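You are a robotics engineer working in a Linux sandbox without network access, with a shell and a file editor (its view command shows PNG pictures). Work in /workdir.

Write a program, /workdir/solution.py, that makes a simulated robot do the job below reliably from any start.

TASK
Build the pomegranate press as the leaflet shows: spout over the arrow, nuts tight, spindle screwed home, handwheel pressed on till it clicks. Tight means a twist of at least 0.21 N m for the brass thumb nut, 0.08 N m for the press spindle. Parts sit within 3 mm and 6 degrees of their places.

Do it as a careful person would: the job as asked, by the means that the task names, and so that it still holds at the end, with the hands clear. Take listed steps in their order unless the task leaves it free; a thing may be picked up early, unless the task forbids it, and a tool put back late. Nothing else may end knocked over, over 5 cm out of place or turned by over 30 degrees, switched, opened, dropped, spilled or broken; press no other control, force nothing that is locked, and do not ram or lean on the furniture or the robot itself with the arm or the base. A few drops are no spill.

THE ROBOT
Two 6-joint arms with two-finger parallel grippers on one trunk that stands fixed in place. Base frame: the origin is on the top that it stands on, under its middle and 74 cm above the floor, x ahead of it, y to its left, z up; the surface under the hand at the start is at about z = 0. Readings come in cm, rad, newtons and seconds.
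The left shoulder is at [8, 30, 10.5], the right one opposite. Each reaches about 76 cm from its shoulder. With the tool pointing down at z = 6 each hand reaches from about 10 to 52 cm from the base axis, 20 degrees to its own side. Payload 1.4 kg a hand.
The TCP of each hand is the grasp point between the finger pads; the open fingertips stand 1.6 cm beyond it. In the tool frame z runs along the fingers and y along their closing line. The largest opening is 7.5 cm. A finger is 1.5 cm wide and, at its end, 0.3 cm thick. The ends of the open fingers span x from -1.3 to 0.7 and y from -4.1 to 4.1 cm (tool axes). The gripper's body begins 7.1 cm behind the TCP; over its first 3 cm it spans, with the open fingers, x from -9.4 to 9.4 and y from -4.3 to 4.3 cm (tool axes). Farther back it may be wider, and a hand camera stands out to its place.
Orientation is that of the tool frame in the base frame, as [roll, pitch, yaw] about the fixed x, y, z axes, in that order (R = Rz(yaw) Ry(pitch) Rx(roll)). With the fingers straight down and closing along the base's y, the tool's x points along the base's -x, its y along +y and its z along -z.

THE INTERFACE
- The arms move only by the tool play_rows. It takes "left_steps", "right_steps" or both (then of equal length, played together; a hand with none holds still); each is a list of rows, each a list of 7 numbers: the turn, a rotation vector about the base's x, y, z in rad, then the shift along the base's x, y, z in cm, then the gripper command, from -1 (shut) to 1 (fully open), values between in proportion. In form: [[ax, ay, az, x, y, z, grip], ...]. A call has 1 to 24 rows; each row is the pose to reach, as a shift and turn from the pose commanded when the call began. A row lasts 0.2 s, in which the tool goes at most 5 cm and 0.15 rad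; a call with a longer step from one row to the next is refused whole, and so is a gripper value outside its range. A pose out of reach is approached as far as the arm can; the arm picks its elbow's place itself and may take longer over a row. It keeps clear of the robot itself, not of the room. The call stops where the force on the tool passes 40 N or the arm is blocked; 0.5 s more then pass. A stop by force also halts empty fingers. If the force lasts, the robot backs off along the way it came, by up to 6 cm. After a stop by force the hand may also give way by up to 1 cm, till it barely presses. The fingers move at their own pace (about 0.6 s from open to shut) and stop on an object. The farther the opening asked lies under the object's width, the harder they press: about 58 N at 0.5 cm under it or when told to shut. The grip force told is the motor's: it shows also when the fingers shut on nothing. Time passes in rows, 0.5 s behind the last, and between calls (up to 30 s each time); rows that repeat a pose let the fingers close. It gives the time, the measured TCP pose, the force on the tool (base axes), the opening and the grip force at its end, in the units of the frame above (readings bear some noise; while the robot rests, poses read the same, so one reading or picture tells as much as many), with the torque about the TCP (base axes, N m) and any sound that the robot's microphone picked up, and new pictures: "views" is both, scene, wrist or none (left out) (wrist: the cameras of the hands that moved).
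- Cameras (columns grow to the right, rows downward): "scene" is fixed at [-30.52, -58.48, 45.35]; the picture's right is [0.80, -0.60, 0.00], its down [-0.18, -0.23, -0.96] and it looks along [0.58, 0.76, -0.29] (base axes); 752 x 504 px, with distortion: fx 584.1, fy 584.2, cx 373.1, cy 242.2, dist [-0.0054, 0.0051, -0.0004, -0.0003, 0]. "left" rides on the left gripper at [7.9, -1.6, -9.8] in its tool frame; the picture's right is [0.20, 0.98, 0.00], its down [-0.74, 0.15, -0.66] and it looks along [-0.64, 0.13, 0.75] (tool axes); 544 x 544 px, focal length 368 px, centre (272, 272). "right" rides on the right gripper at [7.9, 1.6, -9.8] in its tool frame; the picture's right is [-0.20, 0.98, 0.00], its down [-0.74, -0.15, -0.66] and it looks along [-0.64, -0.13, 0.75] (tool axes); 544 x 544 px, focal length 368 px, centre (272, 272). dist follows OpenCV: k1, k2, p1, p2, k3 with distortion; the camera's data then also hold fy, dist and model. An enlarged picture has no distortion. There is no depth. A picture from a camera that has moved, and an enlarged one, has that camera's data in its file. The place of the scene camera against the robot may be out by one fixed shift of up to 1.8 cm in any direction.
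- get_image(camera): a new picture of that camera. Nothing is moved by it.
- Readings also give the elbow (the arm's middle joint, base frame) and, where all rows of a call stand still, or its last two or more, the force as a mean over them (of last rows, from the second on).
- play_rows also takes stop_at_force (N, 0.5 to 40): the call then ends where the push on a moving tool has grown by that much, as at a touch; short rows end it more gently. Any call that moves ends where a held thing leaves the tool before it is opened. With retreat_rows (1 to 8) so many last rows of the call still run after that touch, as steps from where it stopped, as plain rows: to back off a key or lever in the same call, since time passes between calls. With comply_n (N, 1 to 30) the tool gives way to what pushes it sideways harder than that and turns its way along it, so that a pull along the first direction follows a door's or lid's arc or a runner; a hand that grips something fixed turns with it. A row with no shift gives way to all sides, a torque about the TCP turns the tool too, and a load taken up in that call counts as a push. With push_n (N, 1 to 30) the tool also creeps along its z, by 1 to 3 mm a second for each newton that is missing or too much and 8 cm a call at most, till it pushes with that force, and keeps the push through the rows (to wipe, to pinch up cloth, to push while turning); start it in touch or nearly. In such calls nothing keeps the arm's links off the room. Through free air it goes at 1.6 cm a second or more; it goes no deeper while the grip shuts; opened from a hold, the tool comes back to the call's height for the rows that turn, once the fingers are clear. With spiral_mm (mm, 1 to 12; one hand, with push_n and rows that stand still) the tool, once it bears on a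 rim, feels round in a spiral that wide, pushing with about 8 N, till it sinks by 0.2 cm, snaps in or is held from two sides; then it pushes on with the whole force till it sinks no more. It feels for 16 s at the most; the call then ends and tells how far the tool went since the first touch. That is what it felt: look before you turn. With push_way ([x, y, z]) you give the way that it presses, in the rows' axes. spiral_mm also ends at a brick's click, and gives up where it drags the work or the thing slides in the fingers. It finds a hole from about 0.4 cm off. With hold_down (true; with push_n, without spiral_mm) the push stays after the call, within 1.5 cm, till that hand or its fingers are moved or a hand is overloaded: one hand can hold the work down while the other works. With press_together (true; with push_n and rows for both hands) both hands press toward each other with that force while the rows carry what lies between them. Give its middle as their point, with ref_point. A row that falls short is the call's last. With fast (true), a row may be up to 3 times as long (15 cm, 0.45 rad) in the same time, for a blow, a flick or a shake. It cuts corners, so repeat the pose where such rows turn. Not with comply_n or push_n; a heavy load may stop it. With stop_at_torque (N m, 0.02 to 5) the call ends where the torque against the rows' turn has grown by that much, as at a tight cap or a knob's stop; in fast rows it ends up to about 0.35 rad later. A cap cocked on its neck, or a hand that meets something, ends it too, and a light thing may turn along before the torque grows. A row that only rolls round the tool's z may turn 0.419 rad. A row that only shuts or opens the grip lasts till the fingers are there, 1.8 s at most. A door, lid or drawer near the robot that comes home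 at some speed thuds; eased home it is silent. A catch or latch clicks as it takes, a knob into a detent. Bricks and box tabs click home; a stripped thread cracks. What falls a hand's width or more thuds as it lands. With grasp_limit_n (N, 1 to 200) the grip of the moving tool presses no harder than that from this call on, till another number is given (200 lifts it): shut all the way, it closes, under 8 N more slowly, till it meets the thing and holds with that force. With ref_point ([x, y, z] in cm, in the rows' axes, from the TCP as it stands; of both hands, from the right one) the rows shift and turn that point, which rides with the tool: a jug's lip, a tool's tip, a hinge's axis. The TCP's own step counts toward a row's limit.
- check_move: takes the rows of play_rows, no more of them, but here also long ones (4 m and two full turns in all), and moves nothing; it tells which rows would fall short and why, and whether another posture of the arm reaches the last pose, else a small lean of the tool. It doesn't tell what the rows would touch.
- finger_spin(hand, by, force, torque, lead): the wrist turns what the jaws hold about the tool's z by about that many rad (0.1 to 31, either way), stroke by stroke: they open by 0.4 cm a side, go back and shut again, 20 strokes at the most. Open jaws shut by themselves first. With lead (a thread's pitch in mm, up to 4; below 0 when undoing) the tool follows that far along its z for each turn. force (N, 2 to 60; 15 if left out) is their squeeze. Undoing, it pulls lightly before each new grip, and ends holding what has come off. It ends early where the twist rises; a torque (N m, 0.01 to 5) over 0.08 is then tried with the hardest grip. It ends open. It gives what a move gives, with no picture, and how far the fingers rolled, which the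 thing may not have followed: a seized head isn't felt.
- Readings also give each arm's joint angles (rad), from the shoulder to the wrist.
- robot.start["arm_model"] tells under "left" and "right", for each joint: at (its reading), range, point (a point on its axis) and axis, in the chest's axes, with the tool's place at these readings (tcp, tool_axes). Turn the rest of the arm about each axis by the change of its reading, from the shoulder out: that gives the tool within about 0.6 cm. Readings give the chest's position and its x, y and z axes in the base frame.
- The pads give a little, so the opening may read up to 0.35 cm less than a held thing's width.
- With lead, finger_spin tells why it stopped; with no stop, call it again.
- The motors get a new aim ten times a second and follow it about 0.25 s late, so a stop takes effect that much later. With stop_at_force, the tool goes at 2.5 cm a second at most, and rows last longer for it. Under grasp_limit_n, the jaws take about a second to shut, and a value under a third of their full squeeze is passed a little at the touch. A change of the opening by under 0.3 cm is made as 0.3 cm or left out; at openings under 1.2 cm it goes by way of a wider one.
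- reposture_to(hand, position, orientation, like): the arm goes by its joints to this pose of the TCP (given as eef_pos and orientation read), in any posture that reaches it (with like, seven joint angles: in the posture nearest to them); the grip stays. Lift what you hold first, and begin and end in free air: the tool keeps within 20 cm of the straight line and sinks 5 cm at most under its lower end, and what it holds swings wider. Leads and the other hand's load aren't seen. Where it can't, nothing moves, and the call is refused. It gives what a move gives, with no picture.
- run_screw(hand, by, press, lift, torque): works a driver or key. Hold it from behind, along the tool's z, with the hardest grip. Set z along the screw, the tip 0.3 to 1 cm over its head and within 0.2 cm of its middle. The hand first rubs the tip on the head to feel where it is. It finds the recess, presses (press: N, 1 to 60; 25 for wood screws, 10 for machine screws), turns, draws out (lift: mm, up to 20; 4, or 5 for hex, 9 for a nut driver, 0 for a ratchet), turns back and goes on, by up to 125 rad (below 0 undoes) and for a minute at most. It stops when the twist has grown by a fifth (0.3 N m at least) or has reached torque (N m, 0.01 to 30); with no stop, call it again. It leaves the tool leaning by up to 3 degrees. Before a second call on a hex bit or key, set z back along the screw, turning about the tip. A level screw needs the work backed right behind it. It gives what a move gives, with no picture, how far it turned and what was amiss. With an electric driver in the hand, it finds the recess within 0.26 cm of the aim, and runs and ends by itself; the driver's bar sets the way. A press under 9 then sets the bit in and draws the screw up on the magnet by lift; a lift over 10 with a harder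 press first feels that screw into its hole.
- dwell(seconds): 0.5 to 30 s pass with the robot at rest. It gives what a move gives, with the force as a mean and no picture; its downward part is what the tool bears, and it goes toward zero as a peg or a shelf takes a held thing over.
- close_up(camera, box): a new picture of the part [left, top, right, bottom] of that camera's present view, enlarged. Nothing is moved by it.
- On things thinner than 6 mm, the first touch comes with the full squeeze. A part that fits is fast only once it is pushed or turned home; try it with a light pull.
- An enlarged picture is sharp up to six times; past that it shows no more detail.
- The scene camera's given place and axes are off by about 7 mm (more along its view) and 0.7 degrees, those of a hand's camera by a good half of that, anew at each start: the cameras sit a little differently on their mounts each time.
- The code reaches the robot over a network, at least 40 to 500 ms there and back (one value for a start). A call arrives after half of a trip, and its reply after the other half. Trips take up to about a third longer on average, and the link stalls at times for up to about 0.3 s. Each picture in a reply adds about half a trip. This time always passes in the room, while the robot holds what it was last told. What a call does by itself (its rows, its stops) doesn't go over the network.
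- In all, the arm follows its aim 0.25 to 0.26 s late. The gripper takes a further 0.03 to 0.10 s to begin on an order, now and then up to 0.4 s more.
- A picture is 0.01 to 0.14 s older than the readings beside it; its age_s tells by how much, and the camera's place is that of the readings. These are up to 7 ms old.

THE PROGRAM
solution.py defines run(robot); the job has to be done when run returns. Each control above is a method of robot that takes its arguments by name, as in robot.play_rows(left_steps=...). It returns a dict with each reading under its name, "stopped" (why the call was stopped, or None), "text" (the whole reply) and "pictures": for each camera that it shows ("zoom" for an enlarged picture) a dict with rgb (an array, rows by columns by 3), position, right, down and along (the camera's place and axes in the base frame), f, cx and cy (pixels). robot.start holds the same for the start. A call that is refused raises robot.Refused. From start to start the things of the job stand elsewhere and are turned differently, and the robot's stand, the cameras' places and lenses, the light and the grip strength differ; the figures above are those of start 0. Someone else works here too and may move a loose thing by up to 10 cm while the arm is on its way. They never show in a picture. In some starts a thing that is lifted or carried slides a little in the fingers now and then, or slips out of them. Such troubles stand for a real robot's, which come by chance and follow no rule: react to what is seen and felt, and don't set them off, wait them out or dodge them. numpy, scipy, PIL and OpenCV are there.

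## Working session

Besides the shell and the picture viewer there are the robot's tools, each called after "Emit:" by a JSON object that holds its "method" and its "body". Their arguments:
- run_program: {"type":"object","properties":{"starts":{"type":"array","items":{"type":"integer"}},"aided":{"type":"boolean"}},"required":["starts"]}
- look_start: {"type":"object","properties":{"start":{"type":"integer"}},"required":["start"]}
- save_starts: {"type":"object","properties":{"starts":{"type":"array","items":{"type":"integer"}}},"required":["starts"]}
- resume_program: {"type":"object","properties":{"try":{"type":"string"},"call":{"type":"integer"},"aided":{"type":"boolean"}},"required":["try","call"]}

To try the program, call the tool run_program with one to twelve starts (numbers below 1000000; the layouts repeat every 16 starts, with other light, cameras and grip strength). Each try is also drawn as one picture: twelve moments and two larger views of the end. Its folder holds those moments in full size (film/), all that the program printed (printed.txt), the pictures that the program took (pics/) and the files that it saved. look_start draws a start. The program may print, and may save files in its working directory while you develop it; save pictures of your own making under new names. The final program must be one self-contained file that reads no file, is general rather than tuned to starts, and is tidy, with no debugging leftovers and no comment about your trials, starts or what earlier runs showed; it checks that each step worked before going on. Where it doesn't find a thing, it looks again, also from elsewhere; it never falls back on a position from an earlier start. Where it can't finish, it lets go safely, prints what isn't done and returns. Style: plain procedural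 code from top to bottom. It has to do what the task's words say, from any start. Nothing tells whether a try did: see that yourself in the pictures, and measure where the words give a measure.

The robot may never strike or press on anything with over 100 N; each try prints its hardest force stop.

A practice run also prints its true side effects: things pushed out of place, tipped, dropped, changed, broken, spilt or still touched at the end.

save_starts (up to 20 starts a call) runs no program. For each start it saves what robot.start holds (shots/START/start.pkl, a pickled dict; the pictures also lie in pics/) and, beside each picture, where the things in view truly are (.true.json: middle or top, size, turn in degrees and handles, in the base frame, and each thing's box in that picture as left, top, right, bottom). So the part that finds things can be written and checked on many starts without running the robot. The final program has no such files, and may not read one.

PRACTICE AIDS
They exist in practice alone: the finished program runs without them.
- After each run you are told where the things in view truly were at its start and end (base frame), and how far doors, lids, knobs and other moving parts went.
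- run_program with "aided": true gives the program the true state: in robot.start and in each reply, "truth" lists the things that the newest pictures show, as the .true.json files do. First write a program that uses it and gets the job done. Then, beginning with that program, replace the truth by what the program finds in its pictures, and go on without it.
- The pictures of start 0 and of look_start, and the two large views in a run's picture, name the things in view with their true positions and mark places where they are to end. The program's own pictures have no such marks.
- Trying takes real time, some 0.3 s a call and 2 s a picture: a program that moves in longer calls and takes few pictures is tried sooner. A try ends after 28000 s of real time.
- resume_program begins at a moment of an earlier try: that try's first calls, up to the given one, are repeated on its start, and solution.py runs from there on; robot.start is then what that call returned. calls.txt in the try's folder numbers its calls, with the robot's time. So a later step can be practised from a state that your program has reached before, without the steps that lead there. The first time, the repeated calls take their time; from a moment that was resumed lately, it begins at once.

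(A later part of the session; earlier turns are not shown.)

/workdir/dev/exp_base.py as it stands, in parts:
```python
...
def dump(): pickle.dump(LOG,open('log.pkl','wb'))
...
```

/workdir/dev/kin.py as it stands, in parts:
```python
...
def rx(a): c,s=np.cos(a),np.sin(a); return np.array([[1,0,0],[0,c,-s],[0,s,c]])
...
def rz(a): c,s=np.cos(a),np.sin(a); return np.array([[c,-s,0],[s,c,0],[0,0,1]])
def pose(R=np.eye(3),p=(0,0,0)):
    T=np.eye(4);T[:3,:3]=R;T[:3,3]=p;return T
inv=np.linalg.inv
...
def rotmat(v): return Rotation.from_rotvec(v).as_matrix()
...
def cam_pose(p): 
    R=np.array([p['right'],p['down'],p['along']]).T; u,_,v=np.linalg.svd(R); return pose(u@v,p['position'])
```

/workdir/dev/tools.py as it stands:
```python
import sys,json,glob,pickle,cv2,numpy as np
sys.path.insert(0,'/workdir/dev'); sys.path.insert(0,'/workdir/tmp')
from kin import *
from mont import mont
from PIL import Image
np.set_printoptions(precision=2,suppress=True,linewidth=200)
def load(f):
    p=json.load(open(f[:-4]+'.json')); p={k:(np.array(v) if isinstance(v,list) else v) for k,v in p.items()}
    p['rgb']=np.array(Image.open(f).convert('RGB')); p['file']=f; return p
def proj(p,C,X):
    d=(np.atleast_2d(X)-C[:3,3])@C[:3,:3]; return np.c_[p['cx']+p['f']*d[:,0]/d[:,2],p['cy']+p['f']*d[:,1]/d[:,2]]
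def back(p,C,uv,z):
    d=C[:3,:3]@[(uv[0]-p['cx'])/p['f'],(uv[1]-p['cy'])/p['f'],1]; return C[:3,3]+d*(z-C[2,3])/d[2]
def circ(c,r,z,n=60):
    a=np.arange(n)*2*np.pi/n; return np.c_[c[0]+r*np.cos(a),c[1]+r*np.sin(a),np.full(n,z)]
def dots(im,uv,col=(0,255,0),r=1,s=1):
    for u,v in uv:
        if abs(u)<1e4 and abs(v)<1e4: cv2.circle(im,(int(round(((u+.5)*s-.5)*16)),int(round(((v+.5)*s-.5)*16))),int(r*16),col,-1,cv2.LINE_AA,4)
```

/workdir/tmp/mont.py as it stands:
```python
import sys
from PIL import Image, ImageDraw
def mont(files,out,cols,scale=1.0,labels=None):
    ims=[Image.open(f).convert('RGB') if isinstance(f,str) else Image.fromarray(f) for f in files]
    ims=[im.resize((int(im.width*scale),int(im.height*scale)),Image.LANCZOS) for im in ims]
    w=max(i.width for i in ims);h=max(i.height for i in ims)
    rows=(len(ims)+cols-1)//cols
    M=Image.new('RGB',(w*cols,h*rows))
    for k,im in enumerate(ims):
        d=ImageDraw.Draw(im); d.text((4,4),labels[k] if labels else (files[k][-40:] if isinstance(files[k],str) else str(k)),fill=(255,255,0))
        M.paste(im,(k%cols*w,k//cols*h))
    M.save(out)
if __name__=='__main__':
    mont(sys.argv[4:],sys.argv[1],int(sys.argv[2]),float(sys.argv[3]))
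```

```bash
cd /workdir; cat > dev/geo.py <<'E'
import cv2
def slab(a,b,r,z0,z1,hole=0.0,at=None,draw='tbs',solid=True,f=0.04):
    return dict(a=a,b=b,r=r,z0=z0,z1=z1,hole=hole,T=np.eye(4) if at is None else at,draw=draw,solid=solid,f=f)
def disc(r,z0,z1,**kw): return slab(r,r,r,z0,z1,**kw)
def at(x=0,y=0,z=0,turn=0): return pose(rz(np.radians(turn)),(x,y,z))
def apply(T,P): return P@T[:3,:3].T+T[:3,3]
def outline(a,b,r,step):
    P,N=[],[]
    for k,(cx,cy) in enumerate(((1,1),(-1,1),(-1,-1),(1,-1))):
        c=np.array([cx*(a-r),cy*(b-r)])
        n=int(r*np.pi/2/step+0.7) if r<min(a,b)-1e-3 else max(3,int(r*np.pi/2/step+0.7))
        t=(k+(np.arange(n)+0.5)/max(n,1))*np.pi/2; d=np.c_[np.cos(t),np.sin(t)]
        P.append(c+r*d);N.append(d)
        t=(k+1)*np.pi/2; d=np.array([np.cos(t),np.sin(t)]); length=2*((a,b)[k%2]-r); n=int(length/step+0.7)
        P.append(c+r*d+np.outer((np.arange(n)+0.5)/max(n,1)*length,[-d[1],d[0]]));N.append(np.tile(d,(n,1)))
    return np.vstack(P),np.vstack(N)
def slab_edges(s,eye,step):
    """points, directions, outward way, kind (0 outline, 1 crease)"""
    eye=apply(inv(s['T']),eye); out=[]; a,b,r,f=s['a'],s['b'],s['r'],s['f']
    def add(P,N1,N2):
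        D=np.cross(N1,N2); V=eye-P; V/=np.linalg.norm(V,axis=1)[:,None]; u,w=(V*N1).sum(1),(V*N2).sum(1)
        M=np.cross(D,V); M/=np.linalg.norm(M,axis=1)[:,None]+1e-9; M*=np.sign((M*(N1+N2)).sum(1))[:,None]
        crease=(u>0)&(w>0); M[crease]=((N1+N2)*0.7071)[crease]
        kind=np.where(crease,1,0)+np.where((u>0)|(w>0),0,-9)+np.where(crease&(np.minimum(u,w)<0.08),-9,0)
        out.append(np.c_[P-f*(N1+N2)+f*M,D,M,kind])
    for key,z,nz in (('t',s['z1'],1),('b',s['z0'],-1),('T',s['z1'],1),('B',s['z0'],-1),('c',s['z1'],1)):
        if key in s['draw']:
            P,N=outline(a,b,r,step) if key in 'tbc' else outline(s['hole'],s['hole'],s['hole'],step)
            N=N*(1 if key in 'tb' else -1)
            add(np.c_[P,np.full(len(P),z)],np.c_[N,np.zeros(len(P))],np.tile([0.,0,nz],(len(P),1)))
    if 's' in s['draw']:
        n=max(1,int((s['z1']-s['z0'])/step+0.3)); z=s['z0']+(np.arange(n)+0.5)/n*(s['z1']-s['z0'])
        for cx,cy in ((1,1),(-1,1),(-1,-1),(1,-1)):
            c=np.array([cx*(a-r),cy*(b-r)]); v=eye[:2]-c; d=np.linalg.norm(v)
            for sgn in (1,-1):
                t=np.arctan2(v[1],v[0])+sgn*np.arccos(min(1,r/d)); m=np.array([np.cos(t),np.sin(t),0])
                ok=m[0]*cx>=0 and m[1]*cy>=0 and d>r
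                out.append(np.c_[np.tile(c+r*m[:2],(n,1)),z,np.tile([0,0,1,*m,0 if ok else -9],(n,1))])
            if r<0.2 and r<min(a,b):
                m=np.array([cx,cy,0])*0.7071; ok=min(v[0]*cx,v[1]*cy)>0.15*d
                out.append(np.c_[np.tile(c+r*m[:2],(n,1)),z,np.tile([0,0,1,*m,1 if ok else -9],(n,1))])
    if not out: return np.zeros((0,10))
    E=np.vstack(out); R=s['T'][:3,:3]
    return np.c_[apply(s['T'],E[:,:3]),E[:,3:6]@R.T,E[:,6:9]@R.T,E[:,9]]
def model_edges(model,T,eye,step):
    e=apply(inv(T),eye); E=np.vstack([slab_edges(s,e,step) for s in model]); R=T[:3,:3]
    return np.c_[apply(T,E[:,:3]),E[:,3:6]@R.T,E[:,6:9]@R.T,E[:,9]]
def slab_distance(s,P):
    q=np.abs(P[...,:2])-[s['a']-s['r'],s['b']-s['r']]
    d=np.linalg.norm(np.maximum(q,0),axis=-1)+np.minimum(q.max(-1),0)-s['r']
    if s['hole']: d=np.maximum(d,s['hole']-np.linalg.norm(P[...,:2],axis=-1))
    h=np.maximum(s['z0']-P[...,2],P[...,2]-s['z1'])
    return np.hypot(np.maximum(d,0),np.maximum(h,0))+np.minimum(np.maximum(d,h),0)
def behind(model,T,eye,P,grow=-0.03):
    hid=np.zeros(len(P),bool)
    for s in model:
        if not s['solid']: continue
        Ti=inv(T@s['T']); e=apply(Ti,eye); V=apply(Ti,P)-e+1e-9; g=max(grow,0)
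        t0,t1=(np.array([-s['a'],-s['b'],s['z0']])-g-e)/V,(np.array([s['a'],s['b'],s['z1']])+g-e)/V
        lo,hi=np.maximum(np.minimum(t0,t1).max(1),0),np.minimum(np.maximum(t0,t1).min(1),1-(3*g+0.02)/np.linalg.norm(V,axis=1))
        k=np.flatnonzero((lo<hi)&~hid)
        if len(k):
            t=lo[k,None]+(hi-lo)[k,None]*np.linspace(0.02,0.98,16)
            hid[k]=slab_distance(s,e+t[...,None]*V[k,None]).min(1)<grow
    return hid
def project(p,C,X):
    d=(X-C[:3,3])@C[:3,:3]; z=np.maximum(d[...,2],0.5); x,y=d[...,0]/z,d[...,1]/z
    if 'dist' in p:
        k1,k2,p1,p2,k3=p['dist']; r=np.minimum(x*x+y*y,2); g=1+r*(k1+r*(k2+r*k3)); x,y=x*g+2*p1*x*y+p2*(r+2*x*x),y*g+p1*(r+2*y*y)+2*p2*x*y
    return np.stack([p['cx']-0.5+p['f']*x,p['cy']-0.5+p.get('fy',p['f'])*y],-1)
def prep(p):
    if 'img' not in p:
        L=np.log(cv2.GaussianBlur(p['rgb'].astype(np.float32),(0,0),0.7)+25)
        p['img']=np.dstack([L.mean(2),2*(L[...,0]-L[...,1]),1.5*(L[...,1]-L[...,2])]).astype(np.float32)
    return p['img']
def profiles(p,uv,n,reach):
    t=np.arange(-reach-1,reach+1.01,0.5); tan=n[:,::-1]*[1,-1]; acc=0
    for k in (-1.5,0,1.5):
        q=(uv[:,None]+k*tan[:,None]+t[None,:,None]*n[:,None]).astype(np.float32)
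        acc=acc+cv2.remap(prep(p),q[...,0],q[...,1],cv2.INTER_LINEAR,borderMode=cv2.BORDER_REPLICATE)
    return t[1:-1],np.linalg.norm(acc[:,2:]-acc[:,:-2],axis=2)/3
def nearest_edge(p,uv,n,reach):
    t,g=profiles(p,uv,n,reach); c=g[:,1:-1]; peak=(c>=g[:,:-2])&(c>g[:,2:])
    k=np.argmax(peak*np.sqrt(c)*np.exp(-0.5*(t[1:-1]/(0.6*reach))**2),1)+1; i=np.arange(len(g))
    a,b,c=g[i,k-1],g[i,k],g[i,k+1]
    return t[k]+0.25*np.clip((a-c)/np.minimum(a-2*b+c,-1e-6),-1,1),b*peak[i,k-1]
E
cat > dev/dimfit.py <<'E'
exec(open('/workdir/dev/tools.py').read()); exec(open('/workdir/dev/geo.py').read())
exec(open('/workdir/dev/dims.py').read())
def gripmask(side):
    m=np.full((544,544),255,np.uint8)
    P=np.array([[0,335],[160,180],[190,200],[140,460],[275,420],[345,425],[345,225],[390,222],[544,410],[544,544],[0,544]])
    if side=='right': P[:,0]=544-P[:,0]
    cv2.fillPoly(m,[P],0); return cv2.erode(m,np.ones((9,9),np.uint8))
def usable(p,C,X):
    uv=project(p,C,X); h,w=p['rgb'].shape[:2]; ok=(uv>3).all(1)&(uv<[w-4,h-4]).all(1)
    if p.get('side'):
        f=project(dict(f=368.1,cx=272,cy=272),C,X).clip(0,543).astype(int); ok&=gripmask(p['side'])[f[:,1],f[:,0]]>0
    return ok
def objpose(o): return pose(rz(o['v'][2])@rx(o.get('tilt',0)),(o['v'][0],o['v'][1],o['z']))
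def fit(views,objs,D,free,reaches,show=None,camprior=(0.05,2.0)):
    # views: dict(p, cam index, scene id); cams: list of poses
    for reach in reaches:
        M=models(D); Md=[models({**D,k:D[k]+1e-4}) for k in free]
        nC,nO=len(CAMS),len(objs); N=6*nC+3*nO+len(free); H=np.zeros((N,N));b=np.zeros(N); tot=[]
        for v in views:
            p=v['p'];C=CAMS[v['cam']];eye=C[:3,3]; mine=[(j,o) for j,o in enumerate(objs) if o['scene']==v['scene']]; v['dbg']=[]
            for j,o in mine:
                T=objpose(o); dist=np.linalg.norm(T[:3,3]-eye); step=max(0.1037,5.13*dist/p['f'])
                E=model_edges(M[o['kind']],T,eye,step); ok=(E[:,9]>=0)&usable(p,C,E[:,:3])
                if ok.sum()<5: continue
                for _,o2 in mine:
                    ok[ok]=~behind(M[o2['kind']],objpose(o2),eye,E[ok,:3],-0.03 if o2 is o else 0.15)
                if ok.sum()<5: continue
                X=E[ok,:3]; uv=project(p,C,X); d=project(p,C,X+0.01*E[ok,3:6])-uv; n=d[:,::-1]*[1,-1]; n/=np.linalg.norm(n,axis=1)[:,None]
                rr=reach*max(1,(p['f']/500))**0.5
                e,g=nearest_edge(p,uv,n,rr)
                G=np.stack([((project(p,C,X+0.001*a)-uv)*n).sum(1)/0.001 for a in np.eye(3)],1)
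                J=np.zeros((len(X),N)); J[:,6*v['cam']:6*v['cam']+6]=-np.c_[np.cross(X-eye,G),G]
                J[:,6*nC+3*j:6*nC+3*j+3]=np.c_[G[:,:2],np.cross(X-T[:3,3],G)[:,2]]
                for k,name in enumerate(free):
                    if name.split('_')[0]==o['kind']:
                        E2=model_edges(Md[k][o['kind']],T,eye,step)
                        if len(E2)==len(E): J[:,6*nC+3*nO+k]=((E2[ok,:3]-X)*G).sum(1)/1e-4
                sg=0.4*max(1,(p['f']/500))**0.5
                w=np.clip(g/0.06,0,1)**2*np.where(E[ok,9]==1,0.25,1)/(1+(e/(0.25*rr))**2)**2/sg**2
                H+=J.T@(J*w[:,None]);b+=J.T@(w*e); tot.append(e[g>0.05]); v['dbg'].append((uv,uv+n*e[:,None],w*sg**2))
        for c in range(nC):
            for k in range(6): H[6*c+k,6*c+k]+=1/camprior[k//3]**2
        for j,o in enumerate(objs):
            for k in range(3):
                i=6*nC+3*j+k; w=1/o['sig'][k]**2; H[i,i]+=w+(1/0.3**2 if k==2 else 0.2); b[i]+=w*(o['v0'][k]-o['v'][k])
        for k in range(len(free)): H[-len(free)+k,-len(free)+k]+=1/0.1**2
        x=np.linalg.solve(H,b)
        for c in range(nC): CAMS[c]=pose(rotmat(x[6*c:6*c+3])@CAMS[c][:3,:3],CAMS[c][:3,3]+x[6*c+3:6*c+6])
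        for j,o in enumerate(objs): o['v']=o['v']+x[6*nC+3*j:6*nC+3*j+3]
        for k,name in enumerate(free): D[name]+=x[6*nC+3*nO+k]
        print('reach',reach,'n',sum(map(len,tot)),'med',np.median(np.abs(np.concatenate(tot))).round(3),flush=True)
    if free: print({k:round(float(D[k]),3) for k in free})
def draw(v,s=1.5):
    im=cv2.resize(v['p']['rgb'],None,fx=s,fy=s,interpolation=cv2.INTER_CUBIC)
    for uv,e,w in v['dbg']:
        dots(im,uv[w>0.1],(0,255,0),0.8,s); dots(im,uv[w<=0.1],(0,160,255),0.8,s)
    return im
E
cat > dev/dims.py <<'E'
D=dict(base_a=11.55,base_b=7.7,base_r=2.0,base_z0=2.2,base_z1=3.5,base_p=9.5,base_pr=0.8,base_sh=15.8,base_top=19.6,base_tr=0.4,base_cone=4.7,base_lug=7.6,
 floor_r=5.7,floor_h=1.8,floor_in=3.3,floor_sr=4.3,floor_sa=1.7,floor_sb=0.6,
 hoop_r=5.55,hoop_h=1.8,hoop_in=4.0,
 bar_a=10.9,bar_b=1.7,bar_r=1.5,bar_h=1.6,bar_p=9.5,bar_hr=0.5,bar_mr=0.65,
 pan_r=7.0,pan_h=2.2,pan_in=6.75,pan_sz=0.9,pan_sr=0.5,pan_sl=9.4,
 plunger_r=3.85,plunger_h=1.2,plunger_sr=1.1,plunger_top=8.3,
 stave_a=1.45,stave_b=0.4,stave_h=7.5,nut_r=1.4,nut_h=2.0,nut_in=0.45,washer_r=1.2,washer_in=0.48,washer_h=0.3)
def models(D):
    M={}
    M['base']=[slab(D['base_a'],D['base_b'],D['base_r'],D['base_z0'],D['base_z1'],f=0.15)]
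    for s in (1,-1):
        M['base']+=[disc(D['base_pr'],D['base_cone'],D['base_sh'],at=at(s*D['base_p']),draw='ts'),disc(D['base_tr'],D['base_sh'],D['base_top'],at=at(s*D['base_p']),draw='ts',f=0.1),disc(1.1,D['base_z1'],D['base_cone'],at=at(s*D['base_p']),draw='')]
    M['floor']=[disc(D['floor_r'],0,D['floor_h'],hole=D['floor_in'],draw='tbsT')]+[slab(D['floor_sa'],D['floor_sb'],0.02,0.5,D['floor_h'],at=at(turn=45*k)@at(0,D['floor_sr']),draw='c',solid=False,f=0) for k in range(8)]
    M['hoop']=[disc(D['hoop_r'],0,D['hoop_h'],hole=D['hoop_in'],draw='tbsT',f=0.08)]
    M['bar']=[slab(D['bar_a'],D['bar_b'],D['bar_r'],0,D['bar_h'],f=0.1)]+[disc(r,0,D['bar_h'],at=at(x),draw='c',solid=False,f=0) for x,r in ((D['bar_p'],D['bar_hr']),(-D['bar_p'],D['bar_hr']),(0,D['bar_mr']))]
    M['pan']=[disc(D['pan_r'],0,D['pan_h'],hole=D['pan_in'],draw='tbsT'),disc(6.9,0,0.2,draw=''),disc(D['pan_sr'],7.0,D['pan_sl'],at=pose(rx(np.pi/2),(0,0,D['pan_sz'])),draw='ts')]
    M['plunger']=[disc(D['plunger_r'],0,D['plunger_h'],f=0.1),disc(D['plunger_sr'],D['plunger_h'],D['plunger_top'],draw='ts')]
    M['stave']=[slab(D['stave_a'],D['stave_b'],0.06,1.5,D['stave_h'],draw='ts',f=0.06)]
    M['nut']=[disc(D['nut_r'],0,D['nut_h'],hole=D['nut_in'],draw='tbsT')]
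    M['washer']=[disc(D['washer_r'],0,D['washer_h'],hole=D['washer_in'],draw='tbT')]
    return M
KIND={'juice pan':'pan','basket floor':'floor','oak stave':'stave','basket hoop':'hoop','pressing plunger':'plunger','crossbar':'bar','washer':'washer','brass thumb nut':'nut'}
def truth_objs(truth,scene):
    out=[]
    for t in truth:
        if t['name'] in KIND and t['tilt']<3:
            v=np.array([*t['centre'][:2],np.radians(t['yaw'])]); out.append(dict(kind=KIND[t['name']],scene=scene,v=v.copy(),v0=v,z=t['foot_top_z'][0],sig=[0.03,0.03,0.005]))
    return out
E
cat > tmp/f1.py <<'E'
exec(open('/workdir/dev/dimfit.py').read())
CAMS=[];views=[];objs=[]
for scene,run,b in ((1,'runs/005_start1',[29.3,29.3,-90]),(10,'runs/005_start10',[30.2,8.2,-90])):
    L=pickle.load(open(run+'/log.pkl','rb')); objs+=truth_objs(L[0]['r']['truth'],scene)
    v=np.array([b[0],b[1],np.radians(b[2])]); objs.append(dict(kind='base',scene=scene,v=v,v0=v.copy(),z=0,sig=[9,9,9]))
    files,C,cnt,X=pickle.load(open(run+'/ba.pkl','rb'))
    for f,c in list(zip(files,C))[1:]:
        p=load(f);p['side']='left'; views.append(dict(p=p,cam=len(CAMS),scene=scene)); CAMS.append(c)
fit(views,objs,D,[],[25,25,20,15,12,10,8])
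print([o['v'] for o in objs if o['kind']=='base'])
pickle.dump((CAMS,objs,D),open('tmp/f1.pkl','wb'))
mont([draw(v,1) for v in views[::5]],'tmp/a.png',4,0.8)
E
time python3 tmp/f1.py
```

```text
reach 25 n 28743 med 5.789
reach 25 n 29050 med 4.659
reach 20 n 28523 med 3.209
reach 15 n 27638 med 2.287
reach 12 n 26844 med 1.794
reach 10 n 26052 med 1.478
reach 8 n 25117 med 1.249
[array([30.19, 28.47, -1.57]), array([30.89,  8.31, -1.6 ])]
real	0m27.986s
user	0m50.673s
sys	0m0.746s
```

View /workdir/tmp/a.png

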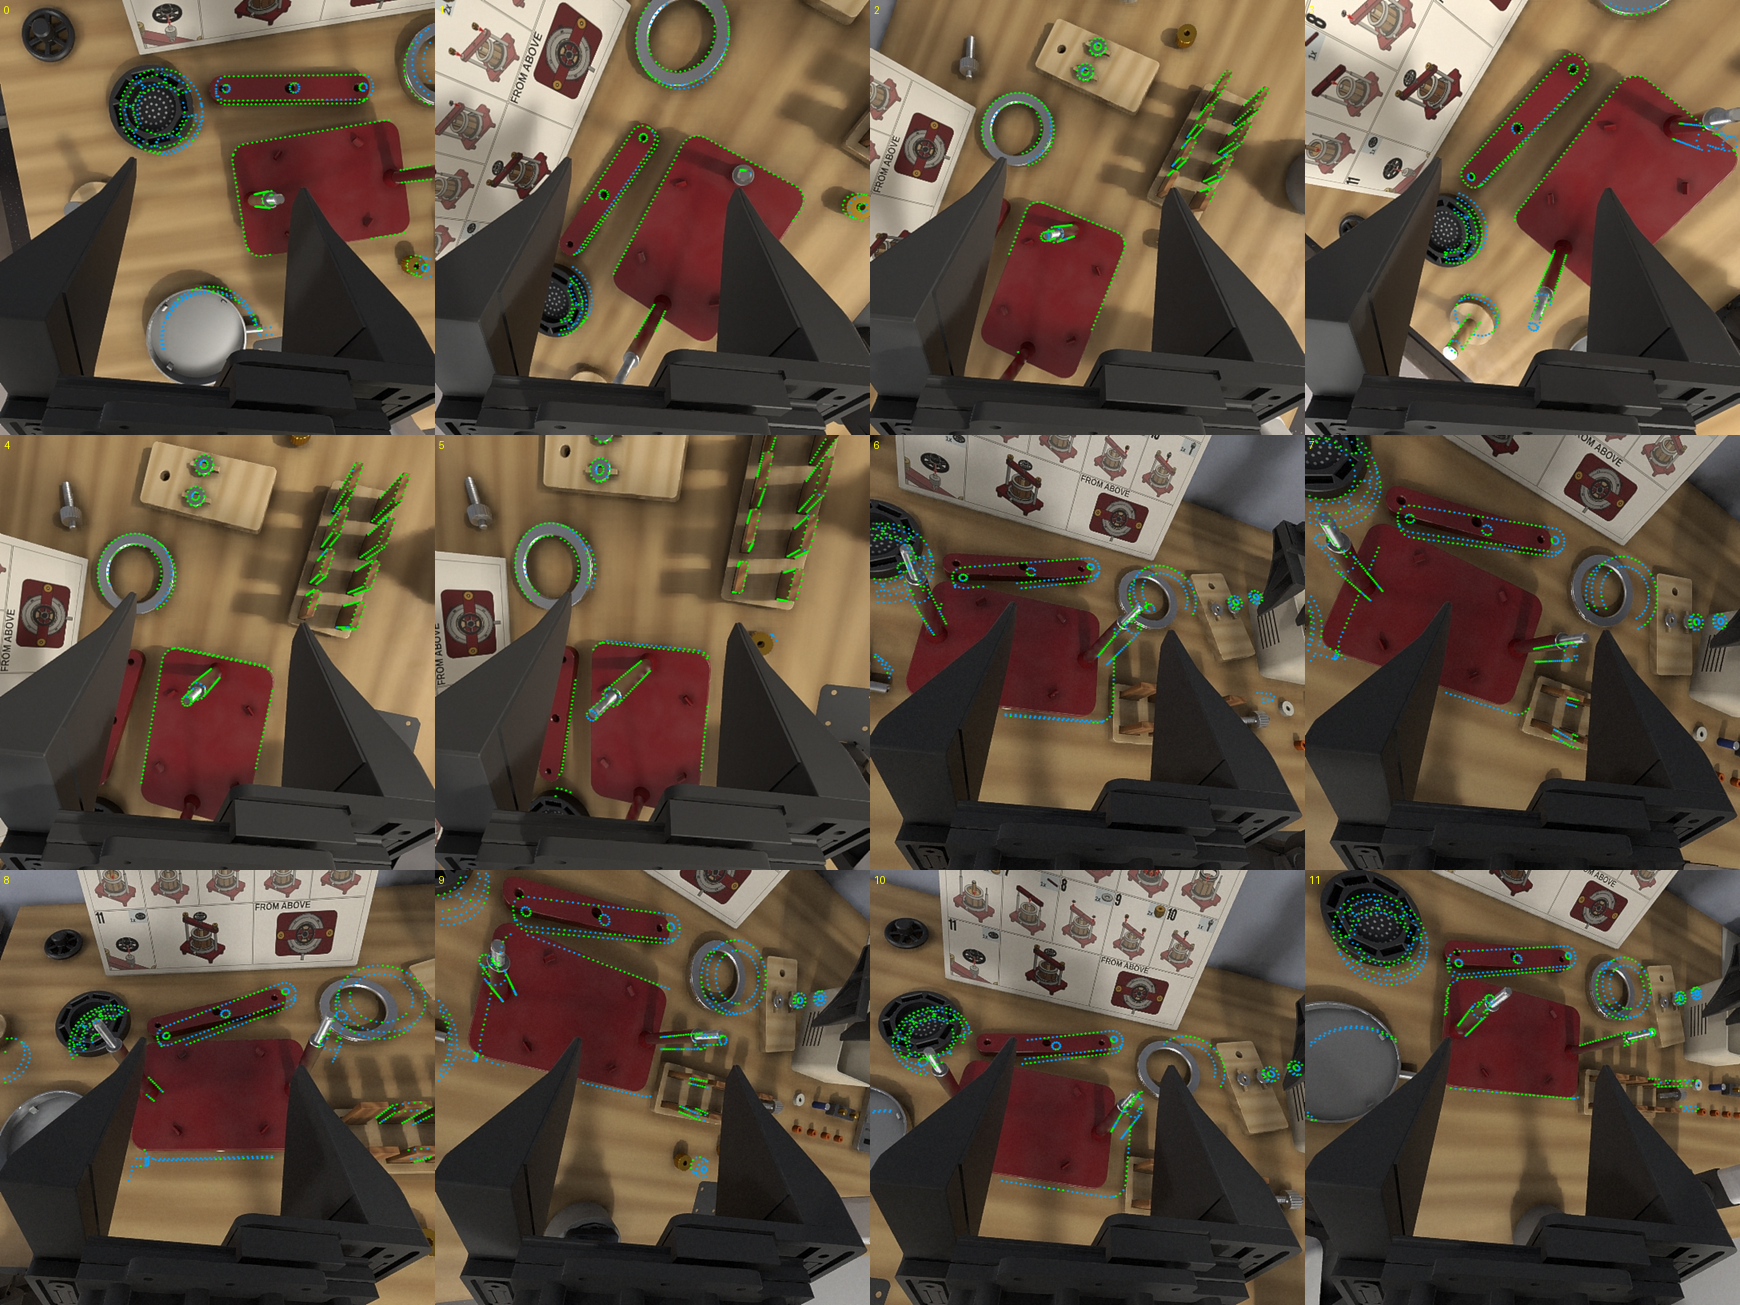

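```bash
cd /workdir; cat >> dev/geo.py <<'E'
def edge_maps(p,spread):
    if spread not in p:
        if 0 not in p:
            gx,gy=cv2.Sobel(prep(p),-1,1,0,scale=0.125),cv2.Sobel(prep(p),-1,0,1,scale=0.125)
            xx,yy,xy=(gx*gx).sum(2),(gy*gy).sum(2),(gx*gy).sum(2)
            g=[np.sqrt(np.maximum((xx-yy)*np.float32(np.cos(2*a))+2*xy*np.float32(np.sin(2*a))-0.5*(xx+yy),0)) for a in np.arange(12)*np.pi/12]
            p[0]=np.array([m*m/(m*m+0.03**2) for m in g])
        if spread:
            k=cv2.getStructuringElement(cv2.MORPH_ELLIPSE,(spread|1,spread|1))
            p[spread]=np.array([cv2.GaussianBlur(cv2.dilate(m,k),(0,0),spread/2) for m in p[0]])
    return p[spread]
def score(p,uv,bins,w,spread):
    m=edge_maps(p,spread); u=np.rint(uv).astype(np.int32)
    return m[bins,u[...,1].clip(0,m.shape[1]-1),u[...,0].clip(0,m.shape[2]-1)]@w/w.sum()
def search(p,uv,n,w,J,rng,count=2500):
    """J: N x 2 x k pixel motion for unit-normal unknowns"""
    bins=np.rint(np.arctan2(n[:,1],n[:,0])*12/np.pi).astype(int)%12
    A=J.reshape(-1,J.shape[2]); _,s,V=np.linalg.svd(A,full_matrices=False); s=s/np.sqrt(len(uv)); keep=s>0.25
    if not keep.any(): return np.zeros(J.shape[2]),score(p,uv,bins,w,2)
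    s,V=s[keep],V[keep]; B=(A@V.T).astype(np.float32); uv=uv.astype(np.float32)
    x=rng.normal(0,1.2,(count,len(s))); x[0]=0
    for spread in (8,8,4,4,2,2,0,0):
        if spread>1.5*s[0] and spread>2: continue
        v=score(p,uv+(x.astype(np.float32)@B.T).reshape(len(x),-1,2),bins,w,spread)-0.004*(x*x).sum(1)
        top=x[np.argsort(-v)[:max(8,len(x)//40)]]
        x=np.vstack([top,np.repeat(top,20,0)+rng.normal(0,1,(20*len(top),len(s)))*np.minimum(max(spread,1)*0.6/s,0.7)])
    return x[0]@V,v.max()
E
cat >> dev/dimfit.py <<'E'
def snap(v,objs,D,sig=(0.03,1.0)):
    M=models(D);p=v['p'];rng=np.random.default_rng(0)
    for it in range(2):
        C=CAMS[v['cam']];eye=C[:3,3]; mine=[o for o in objs if o['scene']==v['scene']]
        E=np.vstack([model_edges(M[o['kind']],objpose(o),eye,max(0.15,10*np.linalg.norm(objpose(o)[:3,3]-eye)/p['f'])) for o in mine]); E=E[(E[:,9]>=0)&usable(p,C,E[:,:3])]
        for o in mine: E=E[~behind(M[o['kind']],objpose(o),eye,E[:,:3])]
        X=E[:,:3]; uv=project(p,C,X); d=project(p,C,X+0.01*E[:,3:6])-uv; n=d[:,::-1]*[1,-1]
        sg=np.repeat(sig,3)/(1+2*it)
        J=np.stack([(project(p,pose(rotmat(a[:3])@C[:3,:3],eye+a[3:]),X)-uv)*100 for a in np.diag(sg)*0.01],2)
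        x,s=search(p,uv,n,np.where(E[:,9]==1,0.4,1.0),J,rng); x=x*sg
        CAMS[v['cam']]=pose(rotmat(x[:3])@C[:3,:3],eye+x[3:])
    for k in (0,2,4,8): p.pop(k,None)
    return s
E
cat > tmp/f1.py <<'E'
exec(open('/workdir/dev/dimfit.py').read())
CAMS=[];views=[];objs=[]
for scene,run,b in ((1,'runs/005_start1',[30.2,28.5,-90]),(10,'runs/005_start10',[30.2,8.2,-90])):
    L=pickle.load(open(run+'/log.pkl','rb')); objs+=truth_objs(L[0]['r']['truth'],scene)
    v=np.array([b[0],b[1],np.radians(b[2])]); objs.append(dict(kind='base',scene=scene,v=v,v0=v.copy(),z=0,sig=[9,9,9]))
    files,C,cnt,X=pickle.load(open(run+'/ba.pkl','rb'))
    for f,c in list(zip(files,C))[1:]:
        p=load(f);p['side']='left'; views.append(dict(p=p,cam=len(CAMS),scene=scene)); CAMS.append(c)
print(np.array([snap(v,objs,D) for v in views]))
fit(views,objs,D,[],[8,6,5,5])
print([o['v'] for o in objs if o['kind']=='base'])
print(np.array([snap(v,objs,D,(0.015,0.5)) for v in views]))
fit(views,objs,D,[k for k in D if k.split('_')[0] in('base','bar','floor','hoop') and k not in('base_cone','base_lug','floor_r','floor_h','bar_h','hoop_h')],[6,5,4,4,3,3,2.5,2.5])
print([o['v'] for o in objs if o['kind']=='base'])
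pickle.dump((CAMS,objs,D,[v['p']['file'] for v in views]),open('tmp/f1.pkl','wb'))
mont([draw(v,1) for v in views[::7]],'tmp/a.png',4,0.8)
E
time python3 tmp/f1.py
```

```text
[0.57 0.65 0.73 0.69 0.62 0.81 0.63 0.61 0.72 0.75 0.79 0.63 0.66 0.68 0.76 0.67 0.72 0.74 0.72 0.75 0.76 0.66 0.57 0.77 0.67 0.74 0.76 0.62 0.69 0.59 0.62 0.66 0.74 0.6  0.61 0.64 0.61 0.65 0.65
 0.65 0.74 0.71 0.64 0.68 0.62 0.61 0.56 0.67 0.57 0.62 0.68 0.68 0.65 0.53 0.55 0.64]
reach 8 n 30677 med 1.022
reach 6 n 30312 med 0.791
reach 5 n 30059 med 0.705
reach 5 n 30063 med 0.686
[array([30.15, 28.52, -1.57]), array([30.19,  8.22, -1.57])]
[0.64 0.71 0.75 0.74 0.7  0.87 0.72 0.68 0.77 0.79 0.81 0.66 0.69 0.7  0.86 0.75 0.74 0.76 0.8  0.81 0.81 0.69 0.63 0.8  0.72 0.75 0.81 0.66 0.76 0.64 0.68 0.74 0.76 0.71 0.66 0.73 0.69 0.75 0.7
 0.69 0.75 0.74 0.69 0.69 0.64 0.7  0.59 0.72 0.61 0.63 0.73 0.73 0.75 0.55 0.57 0.69]
reach 6 n 30393 med 0.816
reach 5 n 30350 med 0.583
reach 4 n 30061 med 0.482
reach 4 n 30074 med 0.439
reach 3 n 29697 med 0.406
reach 3 n 29689 med 0.389
reach 2.5 n 29427 med 0.373
reach 2.5 n 29411 med 0.368
{'base_a': 10.996, 'base_b': 7.439, 'base_r': 2.027, 'base_z0': 2.636, 'base_z1': 4.069, 'base_p': 9.265, 'base_pr': 0.75, 'base_sh': 15.895, 'base_top': 19.525, 'base_tr': 0.412, 'floor_in': 3.368, 'floor_sr': 4.429, 'floor_sa': 1.48, 'floor_sb': 0.416, 'hoop_r': 5.594, 'hoop_in': 4.083, 'bar_a': 10.876, 'bar_b': 1.676, 'bar_r': 1.545, 'bar_p': 9.213, 'bar_hr': 0.427, 'bar_mr': 0.6}
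[array([30.01, 28.07, -1.57]), array([30.01,  8.  , -1.57])]
real	1m30.377s
user	2m53.676s
sys	0m2.543s
```

View /workdir/tmp/a.png

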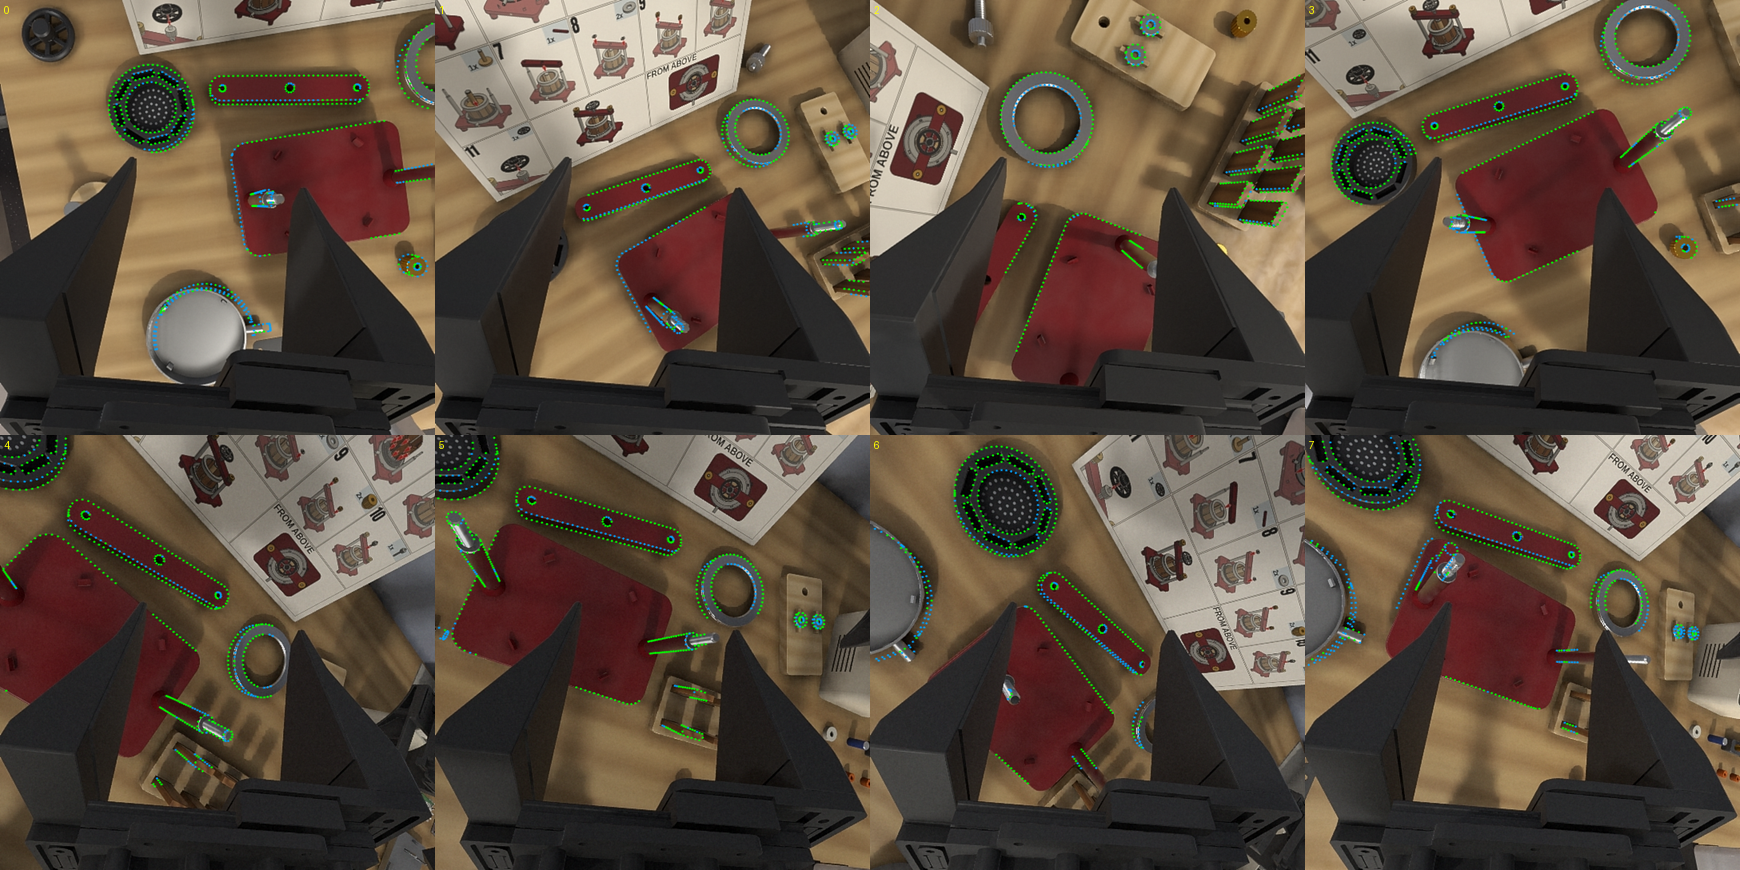

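```bash
cd /workdir; sed -i "s/v=np.array(\[\*t\['centre'\]\[:2\],np.radians(t\['yaw'\])\]); out/v=np.array([*t['centre'][:2],np.radians(t['yaw'])]); v[:2]+=(1.2 if t['name']=='juice pan' else 0)*np.array([-np.sin(v[2]),np.cos(v[2])]); out/" dev/dims.py
cat > tmp/f2.py <<'E'
exec(open('/workdir/dev/dimfit.py').read())
CAMS,_,D,files=pickle.load(open('tmp/f1.pkl','rb'));views=[];objs=[]
D.update(base_p=9.2,bar_p=9.2,base_z1=4.0,base_cone=5.2,base_b=7.5)
for scene,run,b in ((1,'runs/005_start1',[30,28,-90]),(10,'runs/005_start10',[30,8,-90]),(8,'runs/004_start8',[25,54,-90])):
    objs+=truth_objs(json.load(open(f'shots/{scene}/pics/000_scene.true.json'))['things'],scene)
    v=np.array([b[0],b[1],np.radians(b[2])]); objs.append(dict(kind='base',scene=scene,v=v,v0=v.copy(),z=0,sig=[9,9,9]))
for k,f in enumerate(files):
    p=load(f);p['side']='left'; views.append(dict(p=p,cam=k,scene=10 if 'start10' in f else 1))
for v in views: snap(v,objs,D,(0.02,0.8))
for scene,run in ((10,'runs/004_start10'),(8,'runs/004_start8')):
    p=load(run+'/pics/002_scene.png'); CAMS.append(cam_pose(p)); views.append(dict(p=p,cam=len(CAMS)-1,scene=scene)); print(snap(views[-1],objs,D,(0.015,1.5)))
fit(views,objs,D,[],[6,5,4,3])
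for v in views[-2:]: snap(v,objs,D,(0.005,0.5))
fit(views,objs,D,[],[4,3,3])
for i,(scene,run) in enumerate(((10,'runs/004_start10'),(8,'runs/004_start8'))):
    for f in sorted(glob.glob(run+'/pics/*zoom.png')): views.append(dict(p=load(f),cam=len(CAMS)-2+i,scene=scene))
free=[k for k in D if k not in('base_cone','base_lug','stave_h')]
fit(views,objs,D,free,[4,4,3,3,2.5,2.5,2,2])
print([o['v'] for o in objs if o['kind']=='base'])
pickle.dump((CAMS,objs,D,[v['p']['file'] for v in views]),open('tmp/f2.pkl','wb'))
mont([draw(v,1) for v in [views[-k] for k in (18,17,15,12,9,8,7,5,2)]],'tmp/a.png',3,0.85)
E
time python3 tmp/f2.py
```

```text
0.6929076027702576
0.6981217688396472
reach 6 n 32503 med 0.557
reach 5 n 32387 med 0.412
reach 4 n 32233 med 0.386
reach 3 n 32016 med 0.373
reach 4 n 32232 med 0.379
reach 3 n 32040 med 0.367
reach 3 n 32052 med 0.365
reach 4 n 45687 med 0.487
reach 4 n 45598 med 0.379
reach 3 n 45187 med 0.341
reach 3 n 45133 med 0.328
reach 2.5 n 44870 med 0.318
reach 2.5 n 44873 med 0.316
reach 2 n 44457 med 0.311
reach 2 n 44477 med 0.308
{'base_a': 10.93, 'base_b': 7.43, 'base_r': 1.994, 'base_z0': 2.752, 'base_z1': 3.954, 'base_p': 9.197, 'base_pr': 0.755, 'base_sh': 15.9, 'base_top': 19.471, 'base_tr': 0.406, 'floor_r': 5.675, 'floor_h': 1.635, 'floor_in': 3.342, 'floor_sr': 4.4, 'floor_sa': 1.463, 'floor_sb': 0.411, 'hoop_r': 5.581, 'hoop_h': 1.733, 'hoop_in': 4.069, 'bar_a': 10.881, 'bar_b': 1.705, 'bar_r': 1.582, 'bar_h': 1.467, 'bar_p': 9.2, 'bar_hr': 0.414, 'bar_mr': 0.582, 'pan_r': 7.002, 'pan_h': 2.081, 'pan_in': 6.703, 'pan_sz': 0.88, 'pan_sr': 0.512, 'pan_sl': 9.399, 'plunger_r': 3.864, 'plunger_h': 1.178, 'plunger_sr': 1.102, 'plunger_top': 8.133, 'stave_a': 1.433, 'stave_b': 0.386, 'nut_r': 1.355, 'nut_h': 1.916, 'nut_in': 0.335, 'washer_r':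 1.178, 'washer_in': 0.386, 'washer_h': 0.24}
[array([30.  , 27.97, -1.57]), array([30.  ,  8.  , -1.57]), array([24.79, 53.85, -1.55])]
real	1m58.562s
user	3m48.743s
sys	0m1.716s
```

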